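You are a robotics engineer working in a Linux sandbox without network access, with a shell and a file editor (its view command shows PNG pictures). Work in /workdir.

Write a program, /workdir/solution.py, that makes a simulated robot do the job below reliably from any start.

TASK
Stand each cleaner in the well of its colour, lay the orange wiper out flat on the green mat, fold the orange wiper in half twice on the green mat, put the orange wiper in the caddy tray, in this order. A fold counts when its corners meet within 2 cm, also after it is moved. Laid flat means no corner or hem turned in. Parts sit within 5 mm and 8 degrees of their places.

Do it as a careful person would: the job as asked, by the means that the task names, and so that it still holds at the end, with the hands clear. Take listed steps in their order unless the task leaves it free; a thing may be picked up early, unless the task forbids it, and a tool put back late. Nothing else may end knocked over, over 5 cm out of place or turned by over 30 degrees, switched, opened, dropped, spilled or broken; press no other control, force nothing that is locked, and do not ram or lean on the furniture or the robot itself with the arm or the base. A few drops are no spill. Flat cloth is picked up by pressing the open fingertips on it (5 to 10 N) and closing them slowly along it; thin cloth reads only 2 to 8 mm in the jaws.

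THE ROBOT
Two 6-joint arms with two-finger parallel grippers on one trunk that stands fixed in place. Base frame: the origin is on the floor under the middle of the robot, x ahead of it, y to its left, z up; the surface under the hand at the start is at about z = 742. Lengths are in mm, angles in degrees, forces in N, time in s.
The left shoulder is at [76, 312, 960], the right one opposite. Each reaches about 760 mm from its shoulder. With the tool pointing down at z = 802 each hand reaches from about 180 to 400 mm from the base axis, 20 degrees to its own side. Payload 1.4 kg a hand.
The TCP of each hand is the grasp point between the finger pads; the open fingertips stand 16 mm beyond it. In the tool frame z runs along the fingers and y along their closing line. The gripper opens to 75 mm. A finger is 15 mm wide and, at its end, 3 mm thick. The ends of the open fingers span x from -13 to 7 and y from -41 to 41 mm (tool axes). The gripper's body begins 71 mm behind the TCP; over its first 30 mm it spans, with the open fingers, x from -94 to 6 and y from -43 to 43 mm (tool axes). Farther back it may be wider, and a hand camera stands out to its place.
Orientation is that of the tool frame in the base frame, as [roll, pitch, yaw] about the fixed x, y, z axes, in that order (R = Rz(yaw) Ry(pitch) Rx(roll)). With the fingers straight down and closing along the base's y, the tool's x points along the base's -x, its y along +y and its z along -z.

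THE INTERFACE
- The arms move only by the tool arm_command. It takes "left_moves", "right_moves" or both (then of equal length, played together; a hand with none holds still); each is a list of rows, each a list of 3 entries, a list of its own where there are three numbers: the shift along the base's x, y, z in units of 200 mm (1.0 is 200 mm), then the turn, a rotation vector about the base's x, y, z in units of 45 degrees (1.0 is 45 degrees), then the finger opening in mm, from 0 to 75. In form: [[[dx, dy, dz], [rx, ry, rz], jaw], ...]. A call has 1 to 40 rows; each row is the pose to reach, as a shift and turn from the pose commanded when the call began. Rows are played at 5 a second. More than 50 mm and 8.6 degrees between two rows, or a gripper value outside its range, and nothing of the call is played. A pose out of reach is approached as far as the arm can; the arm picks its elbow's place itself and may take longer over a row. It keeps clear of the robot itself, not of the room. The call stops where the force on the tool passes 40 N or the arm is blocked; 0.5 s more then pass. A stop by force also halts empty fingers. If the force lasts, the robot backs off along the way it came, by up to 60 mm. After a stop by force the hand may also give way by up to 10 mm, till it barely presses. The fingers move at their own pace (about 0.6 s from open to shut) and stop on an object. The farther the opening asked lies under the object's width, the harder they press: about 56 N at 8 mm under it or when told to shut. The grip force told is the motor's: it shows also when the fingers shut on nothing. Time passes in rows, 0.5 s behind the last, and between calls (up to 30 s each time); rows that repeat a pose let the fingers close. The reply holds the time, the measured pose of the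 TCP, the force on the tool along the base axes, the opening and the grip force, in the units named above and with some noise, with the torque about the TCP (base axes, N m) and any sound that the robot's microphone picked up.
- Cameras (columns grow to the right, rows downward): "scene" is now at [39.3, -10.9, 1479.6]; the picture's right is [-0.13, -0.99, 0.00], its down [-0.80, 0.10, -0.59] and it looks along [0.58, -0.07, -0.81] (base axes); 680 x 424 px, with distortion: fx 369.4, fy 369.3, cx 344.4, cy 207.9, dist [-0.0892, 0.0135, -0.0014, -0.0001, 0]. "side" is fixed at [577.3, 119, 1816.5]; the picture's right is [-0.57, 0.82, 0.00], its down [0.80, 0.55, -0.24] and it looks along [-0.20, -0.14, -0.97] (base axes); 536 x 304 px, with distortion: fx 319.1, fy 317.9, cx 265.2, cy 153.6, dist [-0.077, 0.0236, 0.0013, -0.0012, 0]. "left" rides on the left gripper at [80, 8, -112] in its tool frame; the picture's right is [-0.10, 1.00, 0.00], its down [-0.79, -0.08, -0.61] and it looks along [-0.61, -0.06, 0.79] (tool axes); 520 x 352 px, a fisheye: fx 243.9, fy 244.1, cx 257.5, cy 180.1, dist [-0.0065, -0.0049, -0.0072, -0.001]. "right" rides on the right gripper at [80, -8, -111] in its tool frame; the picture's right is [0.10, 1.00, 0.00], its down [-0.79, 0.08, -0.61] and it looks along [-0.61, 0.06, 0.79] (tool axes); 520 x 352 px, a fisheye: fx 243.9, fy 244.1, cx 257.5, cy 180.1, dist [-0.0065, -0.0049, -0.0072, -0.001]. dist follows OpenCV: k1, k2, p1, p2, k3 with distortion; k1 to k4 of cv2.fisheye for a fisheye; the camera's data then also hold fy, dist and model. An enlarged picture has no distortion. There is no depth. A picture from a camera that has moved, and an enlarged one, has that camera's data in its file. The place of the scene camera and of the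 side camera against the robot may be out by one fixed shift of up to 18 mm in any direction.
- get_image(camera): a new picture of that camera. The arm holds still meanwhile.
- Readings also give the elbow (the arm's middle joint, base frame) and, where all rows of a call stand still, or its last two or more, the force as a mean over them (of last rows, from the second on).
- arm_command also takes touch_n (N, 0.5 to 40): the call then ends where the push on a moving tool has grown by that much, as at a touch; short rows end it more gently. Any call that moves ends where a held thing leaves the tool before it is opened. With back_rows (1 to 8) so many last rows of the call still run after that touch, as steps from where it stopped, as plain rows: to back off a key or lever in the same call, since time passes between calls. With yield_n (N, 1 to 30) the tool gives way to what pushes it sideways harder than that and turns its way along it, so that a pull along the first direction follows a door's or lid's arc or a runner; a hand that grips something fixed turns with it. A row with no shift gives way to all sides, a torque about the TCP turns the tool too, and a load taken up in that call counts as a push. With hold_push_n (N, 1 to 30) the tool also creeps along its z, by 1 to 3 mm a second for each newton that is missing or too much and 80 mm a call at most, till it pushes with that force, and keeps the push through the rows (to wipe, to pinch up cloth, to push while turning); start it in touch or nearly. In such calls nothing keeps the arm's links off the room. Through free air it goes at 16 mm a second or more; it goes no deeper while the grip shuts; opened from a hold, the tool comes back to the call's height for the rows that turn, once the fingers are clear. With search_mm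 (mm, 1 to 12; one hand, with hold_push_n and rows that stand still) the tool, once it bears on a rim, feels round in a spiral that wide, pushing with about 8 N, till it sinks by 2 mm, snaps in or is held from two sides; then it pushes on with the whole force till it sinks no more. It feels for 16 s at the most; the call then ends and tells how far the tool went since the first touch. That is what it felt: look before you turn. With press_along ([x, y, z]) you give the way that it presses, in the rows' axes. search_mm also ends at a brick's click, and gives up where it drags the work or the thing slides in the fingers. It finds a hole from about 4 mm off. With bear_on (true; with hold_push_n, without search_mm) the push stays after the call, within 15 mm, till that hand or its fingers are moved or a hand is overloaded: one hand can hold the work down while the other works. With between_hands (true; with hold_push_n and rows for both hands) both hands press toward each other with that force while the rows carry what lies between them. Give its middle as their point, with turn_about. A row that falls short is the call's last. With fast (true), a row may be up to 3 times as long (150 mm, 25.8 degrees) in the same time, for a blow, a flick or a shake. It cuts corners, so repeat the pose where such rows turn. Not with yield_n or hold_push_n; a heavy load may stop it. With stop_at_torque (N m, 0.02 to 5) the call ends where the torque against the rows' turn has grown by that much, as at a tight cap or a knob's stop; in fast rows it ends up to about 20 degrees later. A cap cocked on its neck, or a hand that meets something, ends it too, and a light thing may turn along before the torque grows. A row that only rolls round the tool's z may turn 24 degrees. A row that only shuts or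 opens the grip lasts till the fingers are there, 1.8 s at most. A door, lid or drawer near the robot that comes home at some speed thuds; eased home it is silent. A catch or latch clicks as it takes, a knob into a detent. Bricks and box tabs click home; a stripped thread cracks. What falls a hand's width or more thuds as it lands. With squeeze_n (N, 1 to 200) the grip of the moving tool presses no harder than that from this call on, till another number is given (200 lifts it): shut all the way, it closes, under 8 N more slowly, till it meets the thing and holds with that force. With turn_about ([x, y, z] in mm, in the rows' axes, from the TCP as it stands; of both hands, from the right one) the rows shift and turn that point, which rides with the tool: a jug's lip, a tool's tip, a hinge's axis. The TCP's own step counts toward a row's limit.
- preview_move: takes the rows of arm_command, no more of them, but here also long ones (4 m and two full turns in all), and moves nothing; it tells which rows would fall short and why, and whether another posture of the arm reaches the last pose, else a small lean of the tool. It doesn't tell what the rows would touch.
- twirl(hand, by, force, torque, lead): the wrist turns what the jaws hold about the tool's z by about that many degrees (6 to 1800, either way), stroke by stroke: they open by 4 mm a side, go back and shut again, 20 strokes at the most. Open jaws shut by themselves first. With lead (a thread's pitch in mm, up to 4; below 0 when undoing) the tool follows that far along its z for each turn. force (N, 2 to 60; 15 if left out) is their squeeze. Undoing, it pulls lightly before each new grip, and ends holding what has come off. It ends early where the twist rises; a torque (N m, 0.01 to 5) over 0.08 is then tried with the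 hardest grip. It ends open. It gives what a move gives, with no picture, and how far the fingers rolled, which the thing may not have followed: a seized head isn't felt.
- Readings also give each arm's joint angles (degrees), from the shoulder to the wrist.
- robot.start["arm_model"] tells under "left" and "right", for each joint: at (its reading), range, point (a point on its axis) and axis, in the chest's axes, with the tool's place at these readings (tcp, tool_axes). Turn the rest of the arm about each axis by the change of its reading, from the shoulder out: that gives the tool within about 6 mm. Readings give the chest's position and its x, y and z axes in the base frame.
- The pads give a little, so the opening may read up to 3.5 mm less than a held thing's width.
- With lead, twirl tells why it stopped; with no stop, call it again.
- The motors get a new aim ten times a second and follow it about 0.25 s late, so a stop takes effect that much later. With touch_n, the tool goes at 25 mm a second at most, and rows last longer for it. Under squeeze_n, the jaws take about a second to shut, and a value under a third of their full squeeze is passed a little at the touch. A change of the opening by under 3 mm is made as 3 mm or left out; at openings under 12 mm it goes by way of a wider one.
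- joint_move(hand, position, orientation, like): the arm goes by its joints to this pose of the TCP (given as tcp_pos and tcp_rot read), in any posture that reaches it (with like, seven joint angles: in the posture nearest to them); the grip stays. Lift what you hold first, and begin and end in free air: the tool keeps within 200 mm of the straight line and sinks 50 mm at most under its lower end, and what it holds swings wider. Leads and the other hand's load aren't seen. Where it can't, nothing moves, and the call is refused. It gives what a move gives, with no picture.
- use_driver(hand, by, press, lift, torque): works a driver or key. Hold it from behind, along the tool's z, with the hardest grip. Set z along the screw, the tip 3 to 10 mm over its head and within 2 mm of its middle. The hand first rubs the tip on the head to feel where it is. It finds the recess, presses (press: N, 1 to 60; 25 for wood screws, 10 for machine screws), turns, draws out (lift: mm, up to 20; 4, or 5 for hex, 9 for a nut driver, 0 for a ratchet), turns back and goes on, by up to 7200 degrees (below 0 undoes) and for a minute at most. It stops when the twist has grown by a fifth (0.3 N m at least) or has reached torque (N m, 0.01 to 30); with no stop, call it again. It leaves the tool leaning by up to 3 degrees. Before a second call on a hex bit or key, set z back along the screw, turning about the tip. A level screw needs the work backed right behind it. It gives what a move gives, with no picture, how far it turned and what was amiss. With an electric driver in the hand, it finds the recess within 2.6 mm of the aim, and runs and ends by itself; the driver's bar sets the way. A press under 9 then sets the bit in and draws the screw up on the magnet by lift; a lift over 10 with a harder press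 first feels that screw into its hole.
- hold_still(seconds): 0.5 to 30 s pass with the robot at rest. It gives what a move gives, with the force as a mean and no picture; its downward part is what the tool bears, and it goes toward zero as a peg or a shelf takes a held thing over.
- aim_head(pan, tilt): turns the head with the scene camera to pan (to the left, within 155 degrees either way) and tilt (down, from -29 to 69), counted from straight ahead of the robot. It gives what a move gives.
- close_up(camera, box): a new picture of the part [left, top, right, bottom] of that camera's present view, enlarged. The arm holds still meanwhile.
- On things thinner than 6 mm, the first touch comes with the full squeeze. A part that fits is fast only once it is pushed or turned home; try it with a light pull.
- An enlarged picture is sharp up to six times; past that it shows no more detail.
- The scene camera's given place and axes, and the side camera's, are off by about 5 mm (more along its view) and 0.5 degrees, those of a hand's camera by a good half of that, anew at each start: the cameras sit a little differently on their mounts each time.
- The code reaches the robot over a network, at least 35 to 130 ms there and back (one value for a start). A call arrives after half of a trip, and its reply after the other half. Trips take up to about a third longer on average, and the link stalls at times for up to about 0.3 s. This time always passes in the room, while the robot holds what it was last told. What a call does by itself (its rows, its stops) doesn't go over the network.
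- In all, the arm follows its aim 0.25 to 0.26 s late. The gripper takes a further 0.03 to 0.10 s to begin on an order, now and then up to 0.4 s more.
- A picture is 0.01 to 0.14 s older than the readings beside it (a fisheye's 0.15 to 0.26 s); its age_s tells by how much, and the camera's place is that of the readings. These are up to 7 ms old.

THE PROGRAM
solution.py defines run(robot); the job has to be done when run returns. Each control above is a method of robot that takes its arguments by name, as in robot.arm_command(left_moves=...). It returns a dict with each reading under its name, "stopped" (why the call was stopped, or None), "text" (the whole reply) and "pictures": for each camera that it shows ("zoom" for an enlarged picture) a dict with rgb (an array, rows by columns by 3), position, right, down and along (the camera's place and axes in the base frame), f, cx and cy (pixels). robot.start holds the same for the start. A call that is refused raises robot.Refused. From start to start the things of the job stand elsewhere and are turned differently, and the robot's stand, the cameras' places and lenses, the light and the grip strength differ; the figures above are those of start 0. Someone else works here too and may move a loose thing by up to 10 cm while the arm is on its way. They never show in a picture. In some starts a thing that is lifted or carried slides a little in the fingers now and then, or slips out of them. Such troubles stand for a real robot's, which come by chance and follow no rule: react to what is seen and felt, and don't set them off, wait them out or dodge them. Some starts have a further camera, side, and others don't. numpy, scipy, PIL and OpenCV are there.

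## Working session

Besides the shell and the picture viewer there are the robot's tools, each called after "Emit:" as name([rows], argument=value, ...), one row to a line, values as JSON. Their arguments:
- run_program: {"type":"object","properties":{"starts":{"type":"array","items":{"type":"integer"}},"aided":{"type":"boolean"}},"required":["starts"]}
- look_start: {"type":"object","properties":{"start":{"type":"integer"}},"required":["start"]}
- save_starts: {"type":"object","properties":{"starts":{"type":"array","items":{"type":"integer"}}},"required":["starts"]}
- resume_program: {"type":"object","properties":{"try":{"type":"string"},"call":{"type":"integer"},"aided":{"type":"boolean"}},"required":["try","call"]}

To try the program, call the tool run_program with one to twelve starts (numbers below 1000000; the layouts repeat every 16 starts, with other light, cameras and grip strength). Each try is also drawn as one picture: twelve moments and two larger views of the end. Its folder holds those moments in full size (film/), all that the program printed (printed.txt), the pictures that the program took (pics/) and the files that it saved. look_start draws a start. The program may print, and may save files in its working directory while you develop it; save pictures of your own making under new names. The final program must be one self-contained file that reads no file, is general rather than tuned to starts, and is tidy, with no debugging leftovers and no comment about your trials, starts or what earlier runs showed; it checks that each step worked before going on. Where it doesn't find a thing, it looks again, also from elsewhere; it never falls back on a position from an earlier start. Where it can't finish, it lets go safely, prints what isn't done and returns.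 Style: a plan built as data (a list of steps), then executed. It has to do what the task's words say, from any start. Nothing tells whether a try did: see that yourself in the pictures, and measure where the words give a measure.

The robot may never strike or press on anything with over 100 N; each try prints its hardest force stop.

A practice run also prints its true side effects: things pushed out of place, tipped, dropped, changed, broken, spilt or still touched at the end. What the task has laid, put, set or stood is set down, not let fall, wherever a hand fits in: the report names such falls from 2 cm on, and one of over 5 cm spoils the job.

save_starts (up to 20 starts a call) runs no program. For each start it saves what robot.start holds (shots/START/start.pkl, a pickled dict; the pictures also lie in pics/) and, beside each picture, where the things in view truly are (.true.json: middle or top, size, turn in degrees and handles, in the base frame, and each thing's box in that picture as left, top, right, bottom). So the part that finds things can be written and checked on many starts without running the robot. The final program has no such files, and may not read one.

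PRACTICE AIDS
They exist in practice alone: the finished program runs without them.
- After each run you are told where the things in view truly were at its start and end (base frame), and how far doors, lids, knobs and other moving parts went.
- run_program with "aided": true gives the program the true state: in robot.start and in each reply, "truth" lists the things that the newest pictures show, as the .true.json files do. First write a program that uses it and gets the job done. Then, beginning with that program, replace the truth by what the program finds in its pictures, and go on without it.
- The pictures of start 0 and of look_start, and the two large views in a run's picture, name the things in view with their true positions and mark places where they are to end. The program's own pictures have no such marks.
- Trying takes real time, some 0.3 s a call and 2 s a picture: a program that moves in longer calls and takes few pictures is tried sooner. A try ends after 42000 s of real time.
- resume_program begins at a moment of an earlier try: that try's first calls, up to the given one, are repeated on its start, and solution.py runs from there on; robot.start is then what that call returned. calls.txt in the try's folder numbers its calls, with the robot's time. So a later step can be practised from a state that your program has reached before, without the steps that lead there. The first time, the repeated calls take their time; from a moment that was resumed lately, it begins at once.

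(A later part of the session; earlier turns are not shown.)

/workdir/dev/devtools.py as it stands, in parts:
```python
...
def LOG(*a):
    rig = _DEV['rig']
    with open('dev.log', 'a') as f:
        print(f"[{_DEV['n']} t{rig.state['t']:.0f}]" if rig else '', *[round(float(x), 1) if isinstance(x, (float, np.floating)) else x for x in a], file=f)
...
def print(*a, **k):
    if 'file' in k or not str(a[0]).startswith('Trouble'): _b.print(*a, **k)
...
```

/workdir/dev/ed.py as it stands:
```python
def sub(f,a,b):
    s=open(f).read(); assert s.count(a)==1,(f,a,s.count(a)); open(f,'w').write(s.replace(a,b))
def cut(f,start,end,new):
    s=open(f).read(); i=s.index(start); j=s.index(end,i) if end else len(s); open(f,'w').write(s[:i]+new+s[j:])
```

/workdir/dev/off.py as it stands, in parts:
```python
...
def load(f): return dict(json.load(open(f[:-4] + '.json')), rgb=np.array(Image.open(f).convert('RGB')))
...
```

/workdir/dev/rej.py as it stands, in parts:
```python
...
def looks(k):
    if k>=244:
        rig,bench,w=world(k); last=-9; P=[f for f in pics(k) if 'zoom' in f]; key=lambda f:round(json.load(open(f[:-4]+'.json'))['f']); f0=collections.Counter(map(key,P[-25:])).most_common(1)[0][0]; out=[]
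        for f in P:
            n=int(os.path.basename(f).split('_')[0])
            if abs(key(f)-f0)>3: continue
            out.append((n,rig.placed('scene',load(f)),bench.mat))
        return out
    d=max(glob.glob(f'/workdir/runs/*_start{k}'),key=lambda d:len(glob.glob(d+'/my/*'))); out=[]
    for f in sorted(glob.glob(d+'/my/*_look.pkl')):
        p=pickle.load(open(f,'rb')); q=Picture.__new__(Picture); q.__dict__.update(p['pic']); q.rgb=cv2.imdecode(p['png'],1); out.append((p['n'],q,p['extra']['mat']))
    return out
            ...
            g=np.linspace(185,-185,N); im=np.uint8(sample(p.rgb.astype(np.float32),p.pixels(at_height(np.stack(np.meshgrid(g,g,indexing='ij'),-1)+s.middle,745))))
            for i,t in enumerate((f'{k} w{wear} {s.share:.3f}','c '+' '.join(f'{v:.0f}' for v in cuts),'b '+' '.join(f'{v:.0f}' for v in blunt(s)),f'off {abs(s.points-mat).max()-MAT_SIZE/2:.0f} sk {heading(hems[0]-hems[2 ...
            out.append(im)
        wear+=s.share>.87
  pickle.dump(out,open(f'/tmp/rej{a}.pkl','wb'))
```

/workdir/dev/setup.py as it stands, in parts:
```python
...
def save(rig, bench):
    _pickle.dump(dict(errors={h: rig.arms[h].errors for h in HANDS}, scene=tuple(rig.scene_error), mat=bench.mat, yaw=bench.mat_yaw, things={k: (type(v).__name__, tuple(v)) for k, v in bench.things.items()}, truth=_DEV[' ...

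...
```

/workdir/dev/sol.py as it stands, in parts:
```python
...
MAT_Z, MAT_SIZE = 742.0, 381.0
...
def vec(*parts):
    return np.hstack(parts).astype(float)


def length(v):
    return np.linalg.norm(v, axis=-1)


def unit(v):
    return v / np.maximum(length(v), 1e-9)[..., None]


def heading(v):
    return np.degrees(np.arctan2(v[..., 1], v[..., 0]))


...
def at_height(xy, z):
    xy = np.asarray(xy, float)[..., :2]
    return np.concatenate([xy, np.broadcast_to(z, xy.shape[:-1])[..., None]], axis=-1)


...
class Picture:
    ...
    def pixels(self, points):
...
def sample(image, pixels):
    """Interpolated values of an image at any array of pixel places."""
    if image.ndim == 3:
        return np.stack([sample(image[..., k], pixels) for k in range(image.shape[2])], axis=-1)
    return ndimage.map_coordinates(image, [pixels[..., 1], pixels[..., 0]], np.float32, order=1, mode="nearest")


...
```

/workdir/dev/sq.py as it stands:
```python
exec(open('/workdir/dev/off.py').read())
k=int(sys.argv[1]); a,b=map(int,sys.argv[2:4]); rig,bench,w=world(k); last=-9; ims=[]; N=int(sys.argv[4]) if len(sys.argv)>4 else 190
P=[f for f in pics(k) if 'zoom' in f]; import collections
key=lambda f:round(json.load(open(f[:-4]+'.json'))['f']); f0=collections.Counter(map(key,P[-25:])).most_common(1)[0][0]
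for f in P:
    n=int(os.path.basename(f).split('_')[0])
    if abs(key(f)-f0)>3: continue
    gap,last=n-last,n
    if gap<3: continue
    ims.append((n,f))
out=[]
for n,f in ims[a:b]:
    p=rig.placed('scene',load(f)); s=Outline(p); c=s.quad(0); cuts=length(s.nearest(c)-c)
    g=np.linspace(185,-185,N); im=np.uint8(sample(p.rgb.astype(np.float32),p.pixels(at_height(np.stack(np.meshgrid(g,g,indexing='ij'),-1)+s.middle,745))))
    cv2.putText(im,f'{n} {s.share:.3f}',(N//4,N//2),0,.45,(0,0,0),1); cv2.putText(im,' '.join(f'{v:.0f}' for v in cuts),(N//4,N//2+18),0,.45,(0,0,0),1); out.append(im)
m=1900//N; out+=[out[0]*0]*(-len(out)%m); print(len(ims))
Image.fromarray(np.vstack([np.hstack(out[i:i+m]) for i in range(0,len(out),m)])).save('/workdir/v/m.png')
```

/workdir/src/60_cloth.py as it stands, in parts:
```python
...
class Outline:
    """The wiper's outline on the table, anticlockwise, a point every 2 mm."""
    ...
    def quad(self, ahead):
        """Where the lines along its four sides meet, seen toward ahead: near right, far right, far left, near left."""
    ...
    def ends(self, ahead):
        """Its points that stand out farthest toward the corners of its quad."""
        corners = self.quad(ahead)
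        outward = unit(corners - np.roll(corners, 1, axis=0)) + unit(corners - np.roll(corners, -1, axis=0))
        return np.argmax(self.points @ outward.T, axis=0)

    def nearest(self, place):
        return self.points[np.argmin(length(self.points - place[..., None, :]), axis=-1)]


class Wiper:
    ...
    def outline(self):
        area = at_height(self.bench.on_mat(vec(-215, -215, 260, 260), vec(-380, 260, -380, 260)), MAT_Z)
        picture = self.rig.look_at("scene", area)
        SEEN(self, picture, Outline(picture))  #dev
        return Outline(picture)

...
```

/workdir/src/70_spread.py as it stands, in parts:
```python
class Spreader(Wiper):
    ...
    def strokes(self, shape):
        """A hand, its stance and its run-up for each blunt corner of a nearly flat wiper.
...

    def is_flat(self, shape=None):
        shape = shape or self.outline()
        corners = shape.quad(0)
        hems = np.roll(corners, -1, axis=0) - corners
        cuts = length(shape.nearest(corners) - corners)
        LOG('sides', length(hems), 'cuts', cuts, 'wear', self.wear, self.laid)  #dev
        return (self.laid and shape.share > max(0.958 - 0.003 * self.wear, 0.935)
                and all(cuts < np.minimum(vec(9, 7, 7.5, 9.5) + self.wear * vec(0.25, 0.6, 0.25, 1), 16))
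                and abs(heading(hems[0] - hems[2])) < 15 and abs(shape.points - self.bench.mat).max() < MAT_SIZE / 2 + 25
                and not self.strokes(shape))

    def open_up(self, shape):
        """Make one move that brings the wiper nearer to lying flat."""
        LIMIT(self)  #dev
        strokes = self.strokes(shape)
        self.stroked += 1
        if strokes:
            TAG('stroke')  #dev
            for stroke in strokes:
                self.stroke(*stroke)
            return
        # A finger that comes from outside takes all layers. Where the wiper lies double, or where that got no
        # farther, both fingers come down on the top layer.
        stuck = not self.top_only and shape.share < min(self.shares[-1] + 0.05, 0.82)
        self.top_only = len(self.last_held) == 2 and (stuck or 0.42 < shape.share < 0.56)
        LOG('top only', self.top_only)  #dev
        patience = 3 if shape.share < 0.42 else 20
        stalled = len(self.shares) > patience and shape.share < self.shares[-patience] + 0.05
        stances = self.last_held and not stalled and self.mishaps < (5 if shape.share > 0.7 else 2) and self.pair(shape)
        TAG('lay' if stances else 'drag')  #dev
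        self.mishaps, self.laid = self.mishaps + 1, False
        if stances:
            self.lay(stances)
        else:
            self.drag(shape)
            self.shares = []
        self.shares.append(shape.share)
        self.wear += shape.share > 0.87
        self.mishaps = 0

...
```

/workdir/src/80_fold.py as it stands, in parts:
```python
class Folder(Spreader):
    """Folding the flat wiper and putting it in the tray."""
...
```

```bash
cd /workdir; python - <<'E'
s=open('dev/rej.py').read()
s=s.replace("for f in sorted(glob.glob(d+'/my/*_look.pkl')):\n        p=pickle.load(open(f,'rb'));","for f in sorted(glob.glob(d+'/my/*.pkl')):\n        p=pickle.load(open(f,'rb'))\n        if 'held' not in (p.get('extra') or {}) or len(out)>24: continue\n        pass;")
open('dev/rej.py','w').write(s)
E
python dev/rej.py 196 220 & python dev/rej.py 220 244; wait; python - <<'E'
import pickle,numpy as np; from PIL import Image
out=pickle.load(open('/tmp/rej196.pkl','rb'))+pickle.load(open('/tmp/rej220.pkl','rb')); m=10; out+=[out[0]*0]*(-len(out)%m)
Image.fromarray(np.vstack([np.hstack(out[i:i+m]) for i in range(0,len(out),m)])).save('/workdir/v/m.png')
E
```

```text
(no output)
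```

View /workdir/v/m.png

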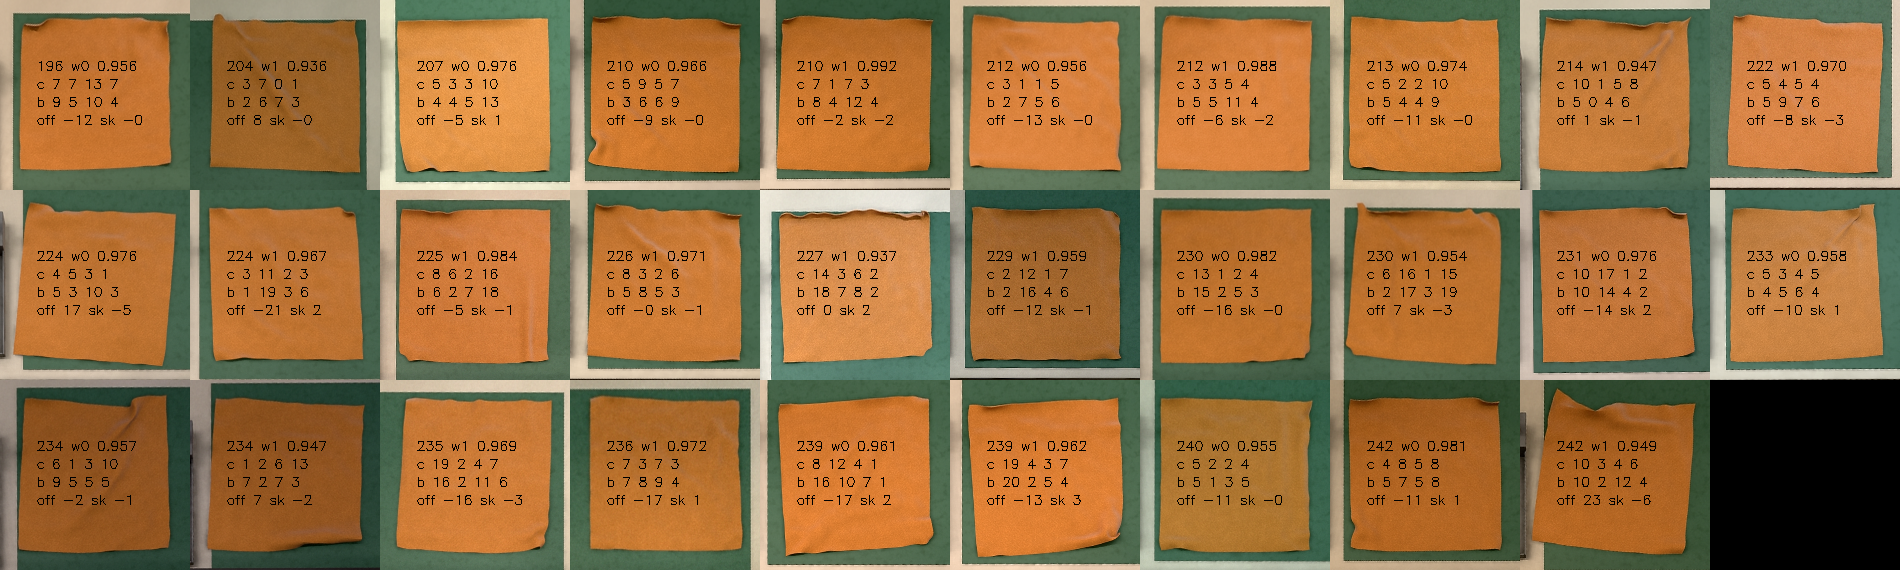

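```bash
cd /workdir; grep -n "def is_flat" -A11 src/70_spread.py | grep dev; cat > dev/e1.py <<'E'
from ed import *
sub('src/60_cloth.py','''    def nearest(self, place):
''','''    def bluntness(self):
        """How much is missing from each corner, judged both by its whole sides and by their last few centimetres."""
        corners, missing = self.quad(0), []
        for k, end in enumerate(self.ends(0)):
            along = self.points[length(self.points - self[end]) < 32] @ unit(corners[k] - corners[[k - 1, k - 3]]).T
            missing.append(along.max(axis=0).sum() - along.sum(axis=1).max())
        return (missing + length(self.nearest(corners) - corners)) / 2

    def nearest(self, place):
''')
cut('src/70_spread.py','    def is_flat(self','    def open_up(self','''    def is_flat(self, shape=None):
        shape = shape or self.outline()
        corners = shape.quad(0)
        hems = np.roll(corners, -1, axis=0) - corners
        off_mat = np.maximum(abs(shape.points - self.bench.mat).max(axis=1) - MAT_SIZE / 2, 0)
        LOG('flat?', shape.bluntness(), off_mat.mean())  #dev
        return (self.laid and shape.share > max(0.953 - 0.002 * self.wear, 0.935)
                and all(shape.bluntness() < np.minimum(vec(11, 9.5, 11, 11) + self.wear * vec(0.3, 0.5, 0.3, 0.8), 17))
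                and abs(heading(hems[0] - hems[2])) < 15 and off_mat.mean() < 6 and not self.strokes(shape))

''')
E
PYTHONPATH=dev python dev/e1.py; cat > dev/rej2.py <<'E'
__name__='x'; exec(open('/workdir/dev/rej.py').read())
out=[];N=190; a,b=map(int,sys.argv[1:3]); cnt=collections.Counter()
for k in range(a,b):
    L=looks(k); wear=0; last=-9; shown=0
    for (n,p,mat),(n2,_,_) in zip(L,L[1:]):
        if wear>4: break
        s=Outline(p); c=s.quad(0); cuts=length(s.nearest(c)-c)
        if s.share>.935 and n-last>2:
            old=s.share>max(.958-.003*wear,.935) and all(cuts<vec(9,7,7.5,9.5)+wear*vec(.25,.6,.25,1)) and abs(s.points-mat).max()<MAT_SIZE/2+25
            w=Folder.__new__(Folder); w.laid=True; w.wear=wear; w.strokes=lambda s:[]; w.bench=type('B',(),dict(mat=mat)); new=w.is_flat(s); cnt[bool(old),bool(new)]+=1
            if old!=new and shown<2:
                shown+=1; g=np.linspace(185,-185,N); im=np.uint8(sample(p.rgb.astype(np.float32),p.pixels(at_height(np.stack(np.meshgrid(g,g,indexing='ij'),-1)+s.middle,745))))
                for i,t in enumerate((f'{k} w{wear} {s.share:.3f}','b '+' '.join(f'{v:.0f}' for v in s.bluntness()),'NEW ok' if new else 'NEW NO')): cv2.putText(im,t,(36,70+18*i),0,.45,(0,0,0),1)
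                out.append((not new,len(out),im))
        wear+=s.share>.87 and n2-n>18; last=n
print(cnt); pickle.dump(out,open(f'/tmp/rej{a}.pkl','wb'))
E
python dev/rej2.py 196 244 & python dev/rej2.py 244 268; wait; python - <<'E'
import pickle,numpy as np; from PIL import Image
out=[o[2] for o in sorted(pickle.load(open('/tmp/rej196.pkl','rb'))+pickle.load(open('/tmp/rej244.pkl','rb')),key=lambda o:o[0])]; m=10; out+=[out[0]*0]*(-len(out)%m)
Image.fromarray(np.vstack([np.hstack(out[i:i+m]) for i in range(0,len(out),m)])).save('/workdir/v/m.png')
E
cp v/m.png v/m2.png; python dev/sq.py 263 3 39 158
```

```text
210-        LOG('sides', length(hems), 'cuts', cuts, 'wear', self.wear, self.laid)  #dev
Counter({(False, False): 34, (True, True): 20, (False, True): 6})
Counter({(False, False): 65, (True, True): 57, (False, True): 20, (True, False): 1})
66
```

View /workdir/v/m2.png

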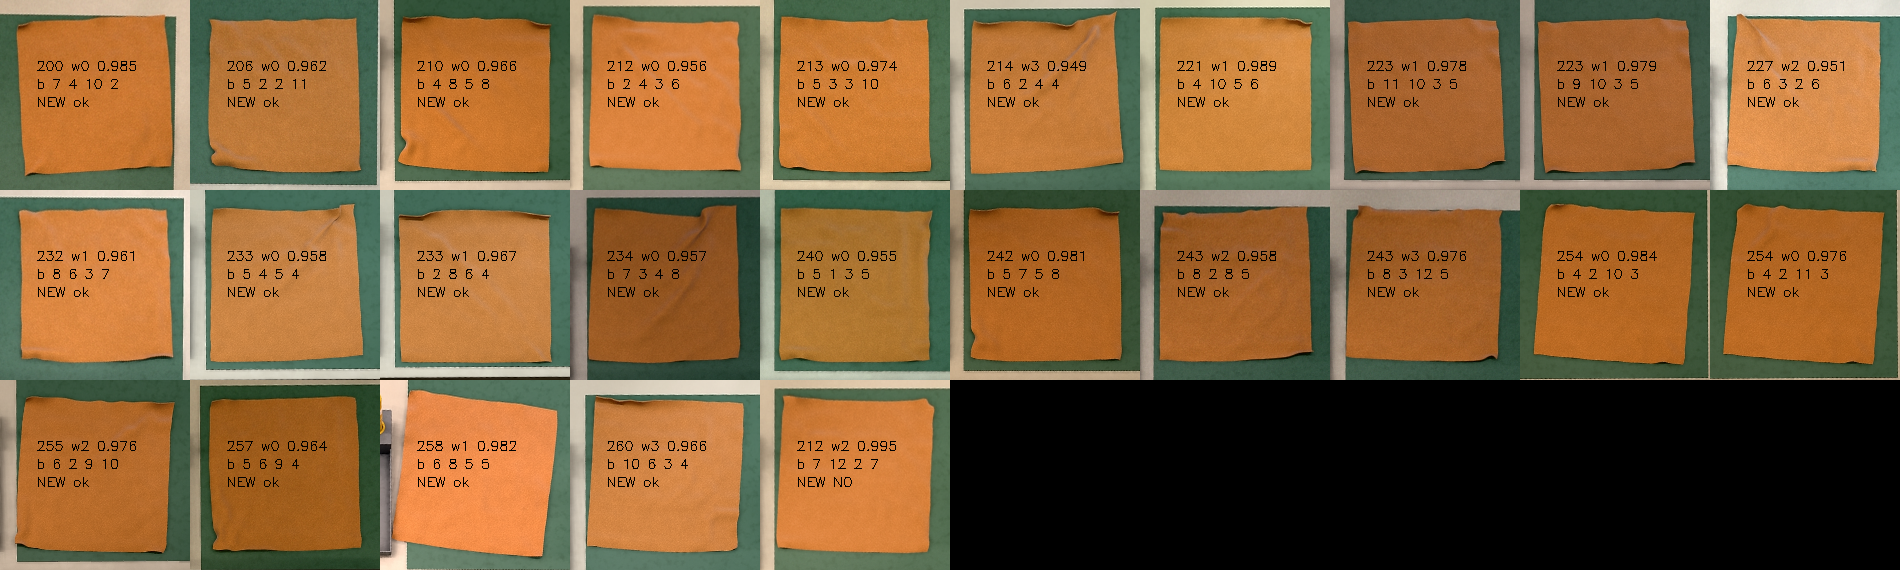

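View /workdir/v/m.png

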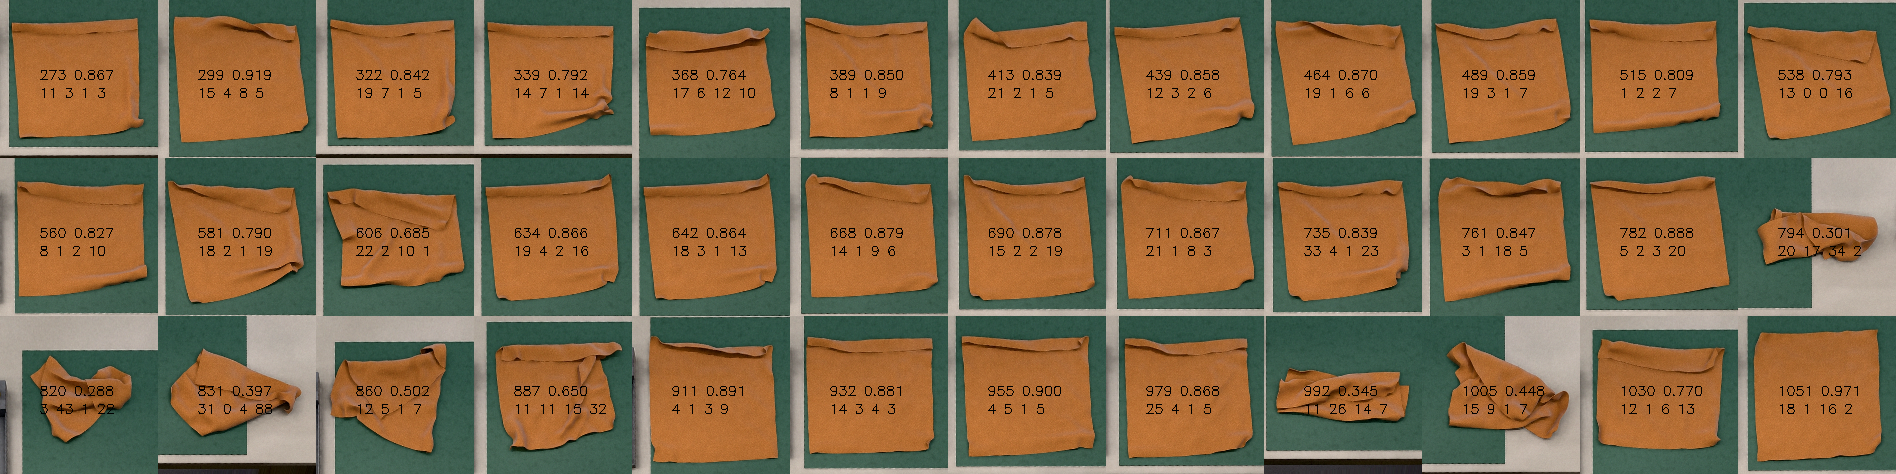

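```bash
cd /workdir; wc -l src/*.py; cat src/70_spread.py
```

```text
   306 src/10_geometry.py
   194 src/20_rig.py
    76 src/30_vision.py
   199 src/40_bench.py
   552 src/50_cleaners.py
   238 src/60_cloth.py
   249 src/70_spread.py
   213 src/80_fold.py
    51 src/90_plan.py
  2078 total


class Spreader(Wiper):
    """Opening the crumpled wiper and laying it out flat."""

    HEM = (0, 2.5, 1.5)  # a held hem bends over the fingertips, but buckles if the hand leans or swivels
    INSET = 22  # a hem is held this far from its corners

    def __init__(self, bench):
        super().__init__(bench)
        self.last_held = []  # where the hands have left it
        self.shares = [0.0]  # how open it lay before each move since the last drag
        self.rounds = iter(range(64))  # for all tries together
        self.mishaps, self.top_only = 0, False
        self.laid, self.stroked = False, 0
        self.wear = 0  # how often it has been pinched when nearly flat; each pinch leaves a crease

    def target(self):
        """The place on the mat for the flat wiper, where both hands can work on it."""
        y = self.bench.mat[1]
        return vec(np.interp(y, (-245, -150), (384, 392)), np.clip(-110, y - 25, y + 33))

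    def drag(self, shape):
        """Lift the wiper by one end and draw it across the mat, so that a corner trails behind."""
        rig, (_, y) = self.rig, self.bench.mat
        free = (np.min([length(shape.points - place) for place in self.last_held], axis=0) if self.last_held
                else length(shape.points - shape.middle) - 0.5 * np.maximum(shape.points[:, 0] - shape.middle[0], 0))
        k = np.argmax(free + 0.3 * np.clip(shape.bend, 0, 90) - 2 * np.maximum(215 - shape.points[:, 0], 0)
                      - 2 * np.maximum(shape.points[:, 1] - y - 170, 0))
        hold = Hold(shape[k] + (45 if shape.turning(5)[k] > 50 else 22) * shape.inward(k), heading(shape.inward(k)) - 90, 60)
        if not self.pinch(self.stances({"right": hold})):
            self.last_held = [hold.spot]
            raise Trouble("the fingers have missed the wiper")
        way = 1 if len(self.last_held) == 1 and self.last_held[0][1] < y - 200 else -1
        lane = y - 75 + (np.clip(-130 - y, 0, 80) if way < 0 else 0)
        path = [at_height(rig.tip("right"), 950)] + [vec(345, lane + way * along, MAT_Z + height) for along, height in
                                                     ((-245, 420), (-135, 365), (232, 40), (245, 18))]
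        legs = [{"right": Pose(tip, tool(azimuth_of(rig.pose("right")), 0))} for tip in path]
        self.lead(legs[:2], 36)
        self.lead(legs[2:], 36)
        self.last_held = [rig.tip("right")[:2]]
        self.let_go(["right"])

    def hold_at(self, shape, k, end, way):
        """How to take, at point k, the stretch of the outline that runs from there one way to another point."""
        square, play, bend = heading(shape[end] - shape[k]) + 90 * way, 10 if shape.share > 0.62 else 25, shape.bend[k]
        along = min(self.INSET, max(32, length(shape[end] - shape[k]) / 2 - 65))
        k += way * (int(along / 2) if bend > 40 else 12 if bend < -10 else 0)
        inward = square + np.clip(wrap(heading(shape[k + 16 * way] - shape[k]) + 90 * way - square), -play, play)
        if self.top_only and bend < 115:
            return Hold(shape[k] + 34 * toward(inward), inward - 90, 25, 52, sweep=1)
        spot = shape[k] + 14 * toward(inward)
        nearest = max(240, self.bench.mat[0] - MAT_SIZE / 2 + 32)  # the outer finger must not catch at the mat's edge
        return Hold(spot + [np.clip(nearest - spot[0], 0, 16), 0], inward - 90, play, 52, sweep=1, roll=3)

    def hems(self, shape):
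        """Stretches of the outline that may be one hem, as worth, first point, last point and way; the best first."""
        def freedom(k):
            return min([240] + [length(shape[k] - place) for place in self.last_held])

        def plain(k, end, way):
            return np.take(shape.plain, k + way * np.arange(way * (end - k) % len(shape.plain) + 1), mode="wrap").mean()

        found = []
        for (k, flaw), way in itertools.product(shape.corners(), (1, -1)):
            end, worth = shape.straight_from(k, way)
            skew = abs(wrap(heading(shape[end] - shape[k]) - 90, 180))
            found.append((0.25 * worth + 0.12 * freedom(k) + 0.08 * freedom(end) + 0.25 * min(freedom(k) + freedom(end) - 200, 0)
                          + 70 * plain(k, end, way) + 20 * plain(k - 20, k + 20, 1) - flaw - 0.15 * skew, k, end, way))
        if shape.share > 0.62:
            ends = shape.ends(0)
            sides = shape[np.roll(ends, -1)] - shape[ends]
            for k, end, side, opposite in zip(ends, np.roll(ends, -1), sides, np.roll(sides, 2, axis=0)):
                found.append((length(side - opposite) / 2 - 0.2 * abs(wrap(heading(side) + 90))
                              + 0.5 * min(max(freedom(k), freedom(end)), 180), k, end, 1))
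        return sorted(found, reverse=True)

    def pair(self, shape):
        """Stances at both ends of a hem that the hands can get at squarely, or None."""
        best = 45, None
        for worth, k, end, way in self.hems(shape):
            holds = dict(zip(HANDS, sorted([self.hold_at(shape, k, end, way), self.hold_at(shape, end, k, -way)],
                                           key=lambda hold: -hold.spot @ toward(115))))
            left, span = holds["left"], holds["right"].spot - holds["left"].spot
            way = 1 if toward(left.azimuth) @ span > 0 else -1
            holds["left"] = left._replace(azimuth=left.azimuth + 90 - 90 * way, sweep=way, period=360)
            if worth > best[0] and length(span) > 95:
                with contextlib.suppress(Trouble):
                    stances = self.stances(holds)
                    worth -= sum(0.6 * max(abs(wrap(azimuth_of(stances[hand].pose) - hold.azimuth, hold.period)) - hold.play, 0)
                                 for hand, hold in holds.items())
                    if worth > best[0]:
                        best = worth, stances
        if best[1]: LOG('PAIR', best[0]); MARK([tip_of(s.pose)[:2] for s in best[1].values()])  #dev
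        return best[1]

    def stretch(self):
        """Draw the hands apart till the cloth between them is taut; tell how far apart they are then."""
        rig = self.rig
        for rows in (8, 20, 20):
            before = rig.tip("right")
            rig.stand({"right": [0] * rows}, hold_push_n=3, press_along=unit(at_height(before - rig.tip("left"), 0)).tolist())
            gap = length(rig.tip("right") - rig.tip("left"))
            LOG('stretch', length(rig.tip("right") - before), 'gap', gap)  #dev
            if not self.holds():
                raise Trouble("the wiper has slipped out of the fingers")
            if length(rig.tip("right") - before) < 2.2 * rows or gap > 380:
                break
        return gap

    def lay(self, stances):
        """Take the wiper up with both hands, let it hang open and draw it onto the mat, away from the robot."""
        rig, target = self.rig, self.target()
        if not self.pinch(stances):
            raise Trouble("the fingers have missed the wiper")
        span = rig.tip("left") - rig.tip("right")
        azimuths = {hand: azimuth_of(rig.pose(hand)) + wrap(90 - heading(span)) for hand in HANDS}
        leans = {hand: lean_of(rig.pose(hand)) for hand in HANDS}
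        square = {"left": -88, "right": 88 if azimuths["right"] > -10 else -88}

        def leg(x, height, tilt=0, over=0.7):
            """A hand that gripped askew has to be askew the other way when the wiper has turned over."""
            y = target[1] + max(132 - self.INSET - gap / 2, 0)
            skews = {hand: over * np.clip(wrap(azimuths[hand] - 90, 180), -30, 30) for hand in HANDS}
            return {hand: Pose(vec(x, y + SIDE[hand] * gap / 2, MAT_Z + height),
                               turn([0, tilt, 0]) @ tool(square[hand] - skews[hand], leans[hand]))
                    for hand in HANDS}

        def drop():
            return np.hypot(258, max(304 - 2 * self.INSET - gap, 0))

        gap = length(span) - 3
        self.lead([{hand: Pose(at_height(rig.tip(hand), MAT_Z + 120), rig.pose(hand).rot) for hand in HANDS},
                   leg(330, drop() + 40, over=0)], 36, self.HEM)
        if gap < WIPER_SIZE - 16 - 2 * self.INSET:
            gap = self.stretch() - 5
        JAWS(self, 'hang')  #dev
        end = target[0] + (108 if gap < 280 else 60)
        self.lead([leg(205, drop() + 15, over=0)], 25, self.HEM)
        rig.wait(0.8)
        CURTAIN(self, 'near')  #dev
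        self.lead([leg(250, drop() - 15, over=0), leg(end - 14, 45, 10), leg(end, 14, 5)], 26, self.HEM)
        CURTAIN(self, 'low')  #dev
        self.last_held = [rig.tip(hand)[:2] for hand in HANDS]
        self.leave_hem(lambda ahead, *more: leg(end + ahead, *more))
        uncurled = self.uncurl()
        self.bench.park(*HANDS)
        self.laid, self.stroked = uncurled or self.wear > 6, 0

    def leave_hem(self, leg):
        """Let the pinched hem spring up and push it open; the right hand takes it anew as it stands."""
        self.rig.stand(dict.fromkeys(HANDS, [12, 24]))
        self.lead([leg(18, 11)], 10)
        self.rig.stand({"right": [16, 8, 0, 0]})
        self.lead([{**leg(46, height, -8), "right": leg(18, 11)["right"]} for height in (6, 50)], 10)

    def uncurl(self):
        """The pinch has creased the hem, so that it would curl up. Bend it the other way, and smooth it outward."""
        rig = self.rig
        spot, rot = rig.tip("right")[:2], rig.pose("right").rot

        def leg(back, height, tilt):
            slant = 18 * (back > 0)
            return {"right": Pose(at_height(spot - back * toward(-slant), MAT_Z + height),
                                  turn(-slant * back / 50 * UP) @ turn([0, tilt, 0]) @ rot)}

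        LOG('REGRIP', rig.width('right'))  #dev
        held = self.holds(["right"])
        if held:
            self.lead([leg(16, 28, 0), leg(46, 48, 10), leg(76, 42, 22), leg(100, 8, 32)], 20, self.HEM)
            self.lead([leg(84, 32, 20), leg(60, 44, 10), leg(30, 38, 8), leg(-4, 16, 8)], 20, self.HEM)
        rig.stand({"right": [12, 24]})
        self.lead([leg(-28, 8, -8), leg(-28, 50, -8)], 10)
        return held

    def strokes(self, shape):
        """A hand, its stance and its run-up for each blunt corner of a nearly flat wiper.

        A corner that is turned in lies on top at the far hem, where it can be stroked open, but below at the near one.
        The far right corner is left alone: it would stay bent, and it is the one that ends uppermost."""
        corners, found = shape.quad(0), []
        near, far = (((10, 18), (7, 60)), ((0, 0), (9, 60)), ((0, 0), (0, 0)))[min(self.stroked, 2)]
        for corner, (least, most), hands in zip(corners, (near, (0, 0), far, near), (HANDS[::-1], HANDS[::-1], HANDS, HANDS)):
            gaps, diagonal = length(shape.points - corner), unit(corners.mean(axis=0) - corner)
            inward = unit(shape.points[gaps < gaps.min() + 2].mean(axis=0) - corner + max(25 - gaps.min(), 0) * diagonal)
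            hold = Hold(corner + 31 * inward, heading(inward) - 90, 12, 74, sweep=1, roll=-1.5)
            if self.laid and least < gaps.min() < most and shape.share > 0.86:
                found += [(hand, stance, vec(max(2 * gaps.min() - 40, 0) * inward, 0))
                          for hand in hands if (stance := self.stance(hand, hold))][:1]
        return found

    def stroke(self, hand, stance, run_up):
        """Hold the wiper down with one finger, and smooth a corner outward with the other."""
        rig, shift = self.rig, (1 - 10 / stance.opening) * stance.shift
        self.hover({hand: Stance(shifted(stance.pose, shift + run_up), 10, 0)}, 18)
        self.press([hand], 5)
        HAND(hand, f'stroke {tip_of(stance.pose) + .86 * stance.shift}')  #dev
        shares = np.minimum(np.arange(1, 11) / 8, 1)
        self.bear({hand: [shifted(rig.reading(hand), -share * shift) for share in shares]}, 5,
                  {hand: 10 + shares * (stance.opening - 10)})
        rig.try_move({hand: [shifted(rig.pose(hand), shift) for shift in (6 * UP, 6 * UP - run_up, 45 * UP - run_up)]}, 10)
        PEEK(self, 'stroked', hand)  #dev
        self.bench.park(hand)

    def is_flat(self, shape=None):
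        shape = shape or self.outline()
        corners = shape.quad(0)
        hems = np.roll(corners, -1, axis=0) - corners
        off_mat = np.maximum(abs(shape.points - self.bench.mat).max(axis=1) - MAT_SIZE / 2, 0)
        LOG('flat?', shape.bluntness(), off_mat.mean())  #dev
        return (self.laid and shape.share > max(0.953 - 0.002 * self.wear, 0.935)
                and all(shape.bluntness() < np.minimum(vec(11, 9.5, 11, 11) + self.wear * vec(0.3, 0.5, 0.3, 0.8), 17))
                and abs(heading(hems[0] - hems[2])) < 15 and off_mat.mean() < 6 and not self.strokes(shape))

    def open_up(self, shape):
        """Make one move that brings the wiper nearer to lying flat."""
        LIMIT(self)  #dev
        strokes = self.strokes(shape)
        self.stroked += 1
        if strokes:
            TAG('stroke')  #dev
            for stroke in strokes:
                self.stroke(*stroke)
            return
        # A finger that comes from outside takes all layers. Where the wiper lies double, or where that got no
        # farther, both fingers come down on the top layer.
        stuck = not self.top_only and shape.share < min(self.shares[-1] + 0.05, 0.82)
        self.top_only = len(self.last_held) == 2 and (stuck or 0.42 < shape.share < 0.56)
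        LOG('top only', self.top_only)  #dev
        patience = 3 if shape.share < 0.42 else 20
        stalled = len(self.shares) > patience and shape.share < self.shares[-patience] + 0.05
        stances = self.last_held and not stalled and self.mishaps < (5 if shape.share > 0.7 else 2) and self.pair(shape)
        TAG('lay' if stances else 'drag')  #dev
        self.mishaps, self.laid = self.mishaps + 1, False
        if stances:
            self.lay(stances)
        else:
            self.drag(shape)
            self.shares = []
        self.shares.append(shape.share)
        self.wear += shape.share > 0.87
        self.mishaps = 0

    def spread(self):
        for _ in self.rounds:
            shape = self.outline()
            if self.is_flat(shape):
                return
            self.open_up(shape)
```

```bash
cd /workdir; cat src/90_plan.py; cat clean.sh; cat /tmp/dry/k.py | head -80
```

```text
# ----------------------------------------------------------------- the plan

# A step is done when its check holds. Its actions are tried so many times at most, and recover follows any trouble.
Step = namedtuple("Step", "name actions check tries recover")


def plan(rig):
    bench = Bench(rig)
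    caddy, wiper = Caddy(bench), Folder(bench)
    return [
        Step("find the green mat", [bench.find_mat], lambda: bench.mat is not None, 3, bench.stand_back),
        Step("find the caddy", [caddy.survey], lambda: caddy.row is not None, 3, bench.stand_back),
        Step("true up the arms", [bench.true_arms], lambda: not bench.untrue, 4, bench.stand_back),
        Step("stand each cleaner in the well of its colour", [caddy.fill], caddy.is_full, 12, bench.stand_back),
        Step("lay the wiper out flat on the mat", [wiper.spread], wiper.is_flat, 24, wiper.let_go),
        Step("fold the wiper in half", [wiper.fold_once], wiper.is_half, 20, wiper.let_go),
        Step("fold the wiper in half again", [wiper.fold_again, wiper.press_corners], wiper.is_quarter, 12, wiper.let_go),
        Step("put the wiper in the tray", [caddy.is_full, wiper.stow], wiper.is_stowed, 8, wiper.let_go),
        Step("press the wiper's corners together", [wiper.press_in_tray], wiper.is_stowed, 2, bench.stand_back),
    ]


def attempt(action):
    """Run an action; tell whether it went without trouble and did not answer no."""
    try:
        return action() in (None, True)
    except Trouble as trouble:
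        print(f"Trouble: {trouble}.")
        LOG('TROUBLE', trouble); [HAND(h, 'trouble') for h in HANDS]; SHOT(_DEV['rig'].look('scene'), 'trouble'); TAG('trouble')  #dev
        return False


def execute(steps):
    """Work through the steps, always going on behind the last one whose check holds; tell which are left undone."""
    tries, now = [0] * len(steps), 0
    while now < len(steps) and tries[now] < steps[now].tries:
        tries[now] += 1
        BEGIN(steps[now])  #dev
        if all(map(attempt, [*steps[now].actions, steps[now].check])):
            now += 1
        else:
            attempt(steps[now].recover)
            now = next((k + 1 for k in range(now, -1, -1) if attempt(steps[k].check)), 0)
    return steps[now:]


def run(robot):
    for step in execute(plan(Rig(robot))):
        print(f"Not done: {step.name}.")
#!/bin/bash
cd /workdir; cat src/*.py > dev/sol.py; cat src/*.py | grep -v '#dev$' > solution.py
python3 - <<'P'
import ast,builtins,re,collections
s=open('solution.py').read(); t=ast.parse(s)
stored={n.id for n in ast.walk(t) if isinstance(n,ast.Name) and not isinstance(n.ctx,ast.Load)}|{n.name for n in ast.walk(t) if isinstance(n,(ast.FunctionDef,ast.ClassDef))}|{a.arg for a in ast.walk(t) if isinstance(a,ast.arg)}|{(a.asname or a.name) for a in ast.walk(t) if isinstance(a,ast.alias)}|{n.name for n in ast.walk(t) if isinstance(n,ast.ExceptHandler) and n.name}
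loaded={n.id for n in ast.walk(t) if isinstance(n,ast.Name) and isinstance(n.ctx,ast.Load)}
attrs={n.attr for n in ast.walk(t) if isinstance(n,ast.Attribute) and isinstance(n.ctx,ast.Load)}
print('undefined',loaded-stored-set(dir(builtins)))
print('unused',stored-loaded-attrs-{'_','__init__','__getitem__','run'})
print('unread attrs',{n.attr for n in ast.walk(t) if isinstance(n,ast.Attribute) and isinstance(n.ctx,ast.Store)}-attrs)
for f in ast.walk(t):
    if isinstance(f,ast.FunctionDef):
        st={n.id for n in ast.walk(f) if isinstance(n,ast.Name) and isinstance(n.ctx,ast.Store)}|{a.arg for a in f.args.args}
        ld={n.id for n in ast.walk(f) if isinstance(n,ast.Name) and isinstance(n.ctx,ast.Load)}
        if st-ld-{'_','self'}: print('unused in',f.name,st-ld-{'_','self'})
print(len(s.split('\n')),'lines; longest',max(map(len,s.split('\n'))))
print([l.strip()[:90] for l in s.split('\n') if re.search(r'#dev|open\(|pickle|truth|print\(|\btrial|\bstart \d|earlier run|TODO',l)])
P
import sys,time; sys.path[:0]=['/workdir','/workdir/dev']
import solution as S, numpy as np, os
from fake import Fake
from solution import *
if os.path.exists('dev.log'): os.remove('dev.log')
for n in 'MARK SHOT DIST HAND PEEK ARCH FLAPS JAWS CURTAIN VIEW ZOOM'.split(): setattr(S,n,lambda *a,**k:0)
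if os.environ.get('V'): S.JAWS=lambda w,tag:print('      ',tag,*[f"{h[0]} {w.rig.tip(h).round()} az {azimuth_of(w.rig.pose(h)):.0f} dir {np.degrees(np.arcsin(w.rig.pose(h).rot[:2,2])).round()}" for h in HANDS]); S.PEEK=lambda w,tag,h:S.JAWS(w,tag); S.CURTAIN=S.JAWS
S.Arm.lower=lambda *a:0; S.Folder.covers=lambda *a:False; S.Folder.tunnel=lambda w,h,c,i,f:c+[55,0]; S.Folder.overhang=lambda *a:0
_st=S.Wiper.stances
def st2(self,h):
    r=_st(self,h)
    if os.environ.get("V"): print("       stance",*[f"{k[0]} az {azimuth_of(s.pose)-h[k].azimuth:.0f} lean {np.degrees(np.arcsin(-s.pose.rot[2,0])):.0f}" for k,s in r.items()])
    return r
S.Wiper.stances=st2
S.REGRIP=22; S.stagger=lambda *a:20; S._DEV['top']=0; S._DEV['truth']={'green mat':{'top':[0,0,0]}}
for st,mat in ((8,(360,-95)),(2,(410,-245)),(1,(360,-245)),(11,(360,-45)),(3,(360,-195)),(5,(410,-145))):
    r=Fake(st); rig=Rig(r); bench=Bench(rig); bench.mat=vec(mat); S._DEV['rig']=rig; furnish(bench)
    P={h:rig.pose(h) for h in HANDS}; J={h:75 for h in HANDS}; worst=[99,99,99,99,0]; where=['']*5
    def check(h,p,R,j):
        P[h]=rig.arms[h].true(Pose(p,R)); J[h]=j; room=rig.arms[h].room(P[h]); c=rig.arms[h].clearance(P[h],gripper_points(j),bench.obstacles())
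        g=KDTree(placed(P[OTHER[h]],gripper_points(J[OTHER[h]]))).query(placed(P[h],gripper_points(j)))[0].min()
        l=rig.arms[h].clearance(P[h],gripper_points(j),rig.arms[OTHER[h]].limbs(P[OTHER[h]]))
        for k,v in enumerate([room,c,g,l,-np.degrees(np.arccos(-P[h].rot[2,2]))]):
            if v<worst[k]: worst[k]=v; where[k]=f'{h[0]}{tip_of(P[h]).astype(int)}' if v<(3,12,3,3,-50)[k] else ''
    r.check=check
    def arm_command(_f=r.arm_command,**k):
        if 'left_moves' in k and 'right_moves' in k:
            r.check=None; p0={h:rig.reading(h) for h in HANDS}; out=_f(**k); r.check=check
            for rows in zip(k['left_moves'],k['right_moves']):
                for h,(d,t,j) in zip(HANDS,rows): P[h]=rig.arms[h].true(Pose(p0[h].pos+200*vec(d),turn(45*vec(t))@p0[h].rot)); J[h]=j
                for h,(d,t,j) in zip(HANDS,rows): check(h,p0[h].pos+200*vec(d),turn(45*vec(t))@p0[h].rot,j)
            return out
        return _f(**k)
    r.arm_command=arm_command
    def poly(pts):
        pts=np.array(pts,float); p=Picture(dict(rgb=np.zeros((900,900,3),np.uint8),position=[*pts.mean(0),1745],right=[0,-1,0],down=[-1,0,0],along=[0,0,-1],f=2000,cx=450,cy=450)); cv2.fillPoly(p.rgb,[np.int32(p.pixels(at_height(pts,745)))],(230,130,50)); return Outline(p)
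    def rect(c,yaw,a,b): return poly([c+i*a*toward(yaw)+j*b*toward(yaw+90) for i,j in ((-1,-1),(1,-1),(1,1),(-1,1))])
    sp=Spreader(bench); w=Folder(bench); y=mat[1]
    blunt=poly(sp.target()+np.array([(-146,-120),(-120,-146),(120,-146),(146,-120),(146,120),(120,146),(-120,146),(-146,120)])); slim=rect(sp.target(),0,146,110); flat=rect(sp.target(),0,146,146); half=rect(vec(351,np.clip(-190,y-15,y+12)),0,73,146); quarter=rect(half.middle+[0,73],0,73,73)
    bench.park(*HANDS); print(mat)
    for name,shape,f in (('drag',quarter,lambda:sp.drag(quarter)),('lay',flat,lambda:(setattr(sp,'last_held',[flat.middle+[-140,140],flat.middle+[-140,-140]]),sp.lay(sp.pair(flat)))),('lay2',flat,lambda:(setattr(sp,'last_held',[flat.middle+[140,140],flat.middle+[140,-140]]),sp.lay(sp.pair(flat)))),('lay3',slim,lambda:sp.lay(sp.pair(slim))),('fold1',flat,w.fold_once),('fold2',half,w.fold_again),('stroke',blunt,lambda:[(print('    ',h,tip_of(s.pose).round(),round(azimuth_of(s.pose)),round(lean_of(s.pose))),sp.stroke(h,s,u)) for h,s,u in (setattr(sp,'stroked',0) or sp.strokes(blunt))]),('press',quarter,w.press_corners),('stow',quarter,w.stow)):
        if len(sys.argv)>1 and name not in sys.argv: continue
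        S.Folder.in_tray=lambda self,p,h:np.array([[0,-99.]]); S.Wiper.outline=lambda self:shape; worst[:]=[99,99,99,99,0]; t=time.time(); t0=r.s['t']
        try: f()
        except Trouble as e: print(e); bench.park(*HANDS)
        print('  ',name,round(r.s['t']-t0),f's cpu {time.time()-t:.0f} room/clear/gap/limb/tilt',np.round(worst).astype(int),*where)
```

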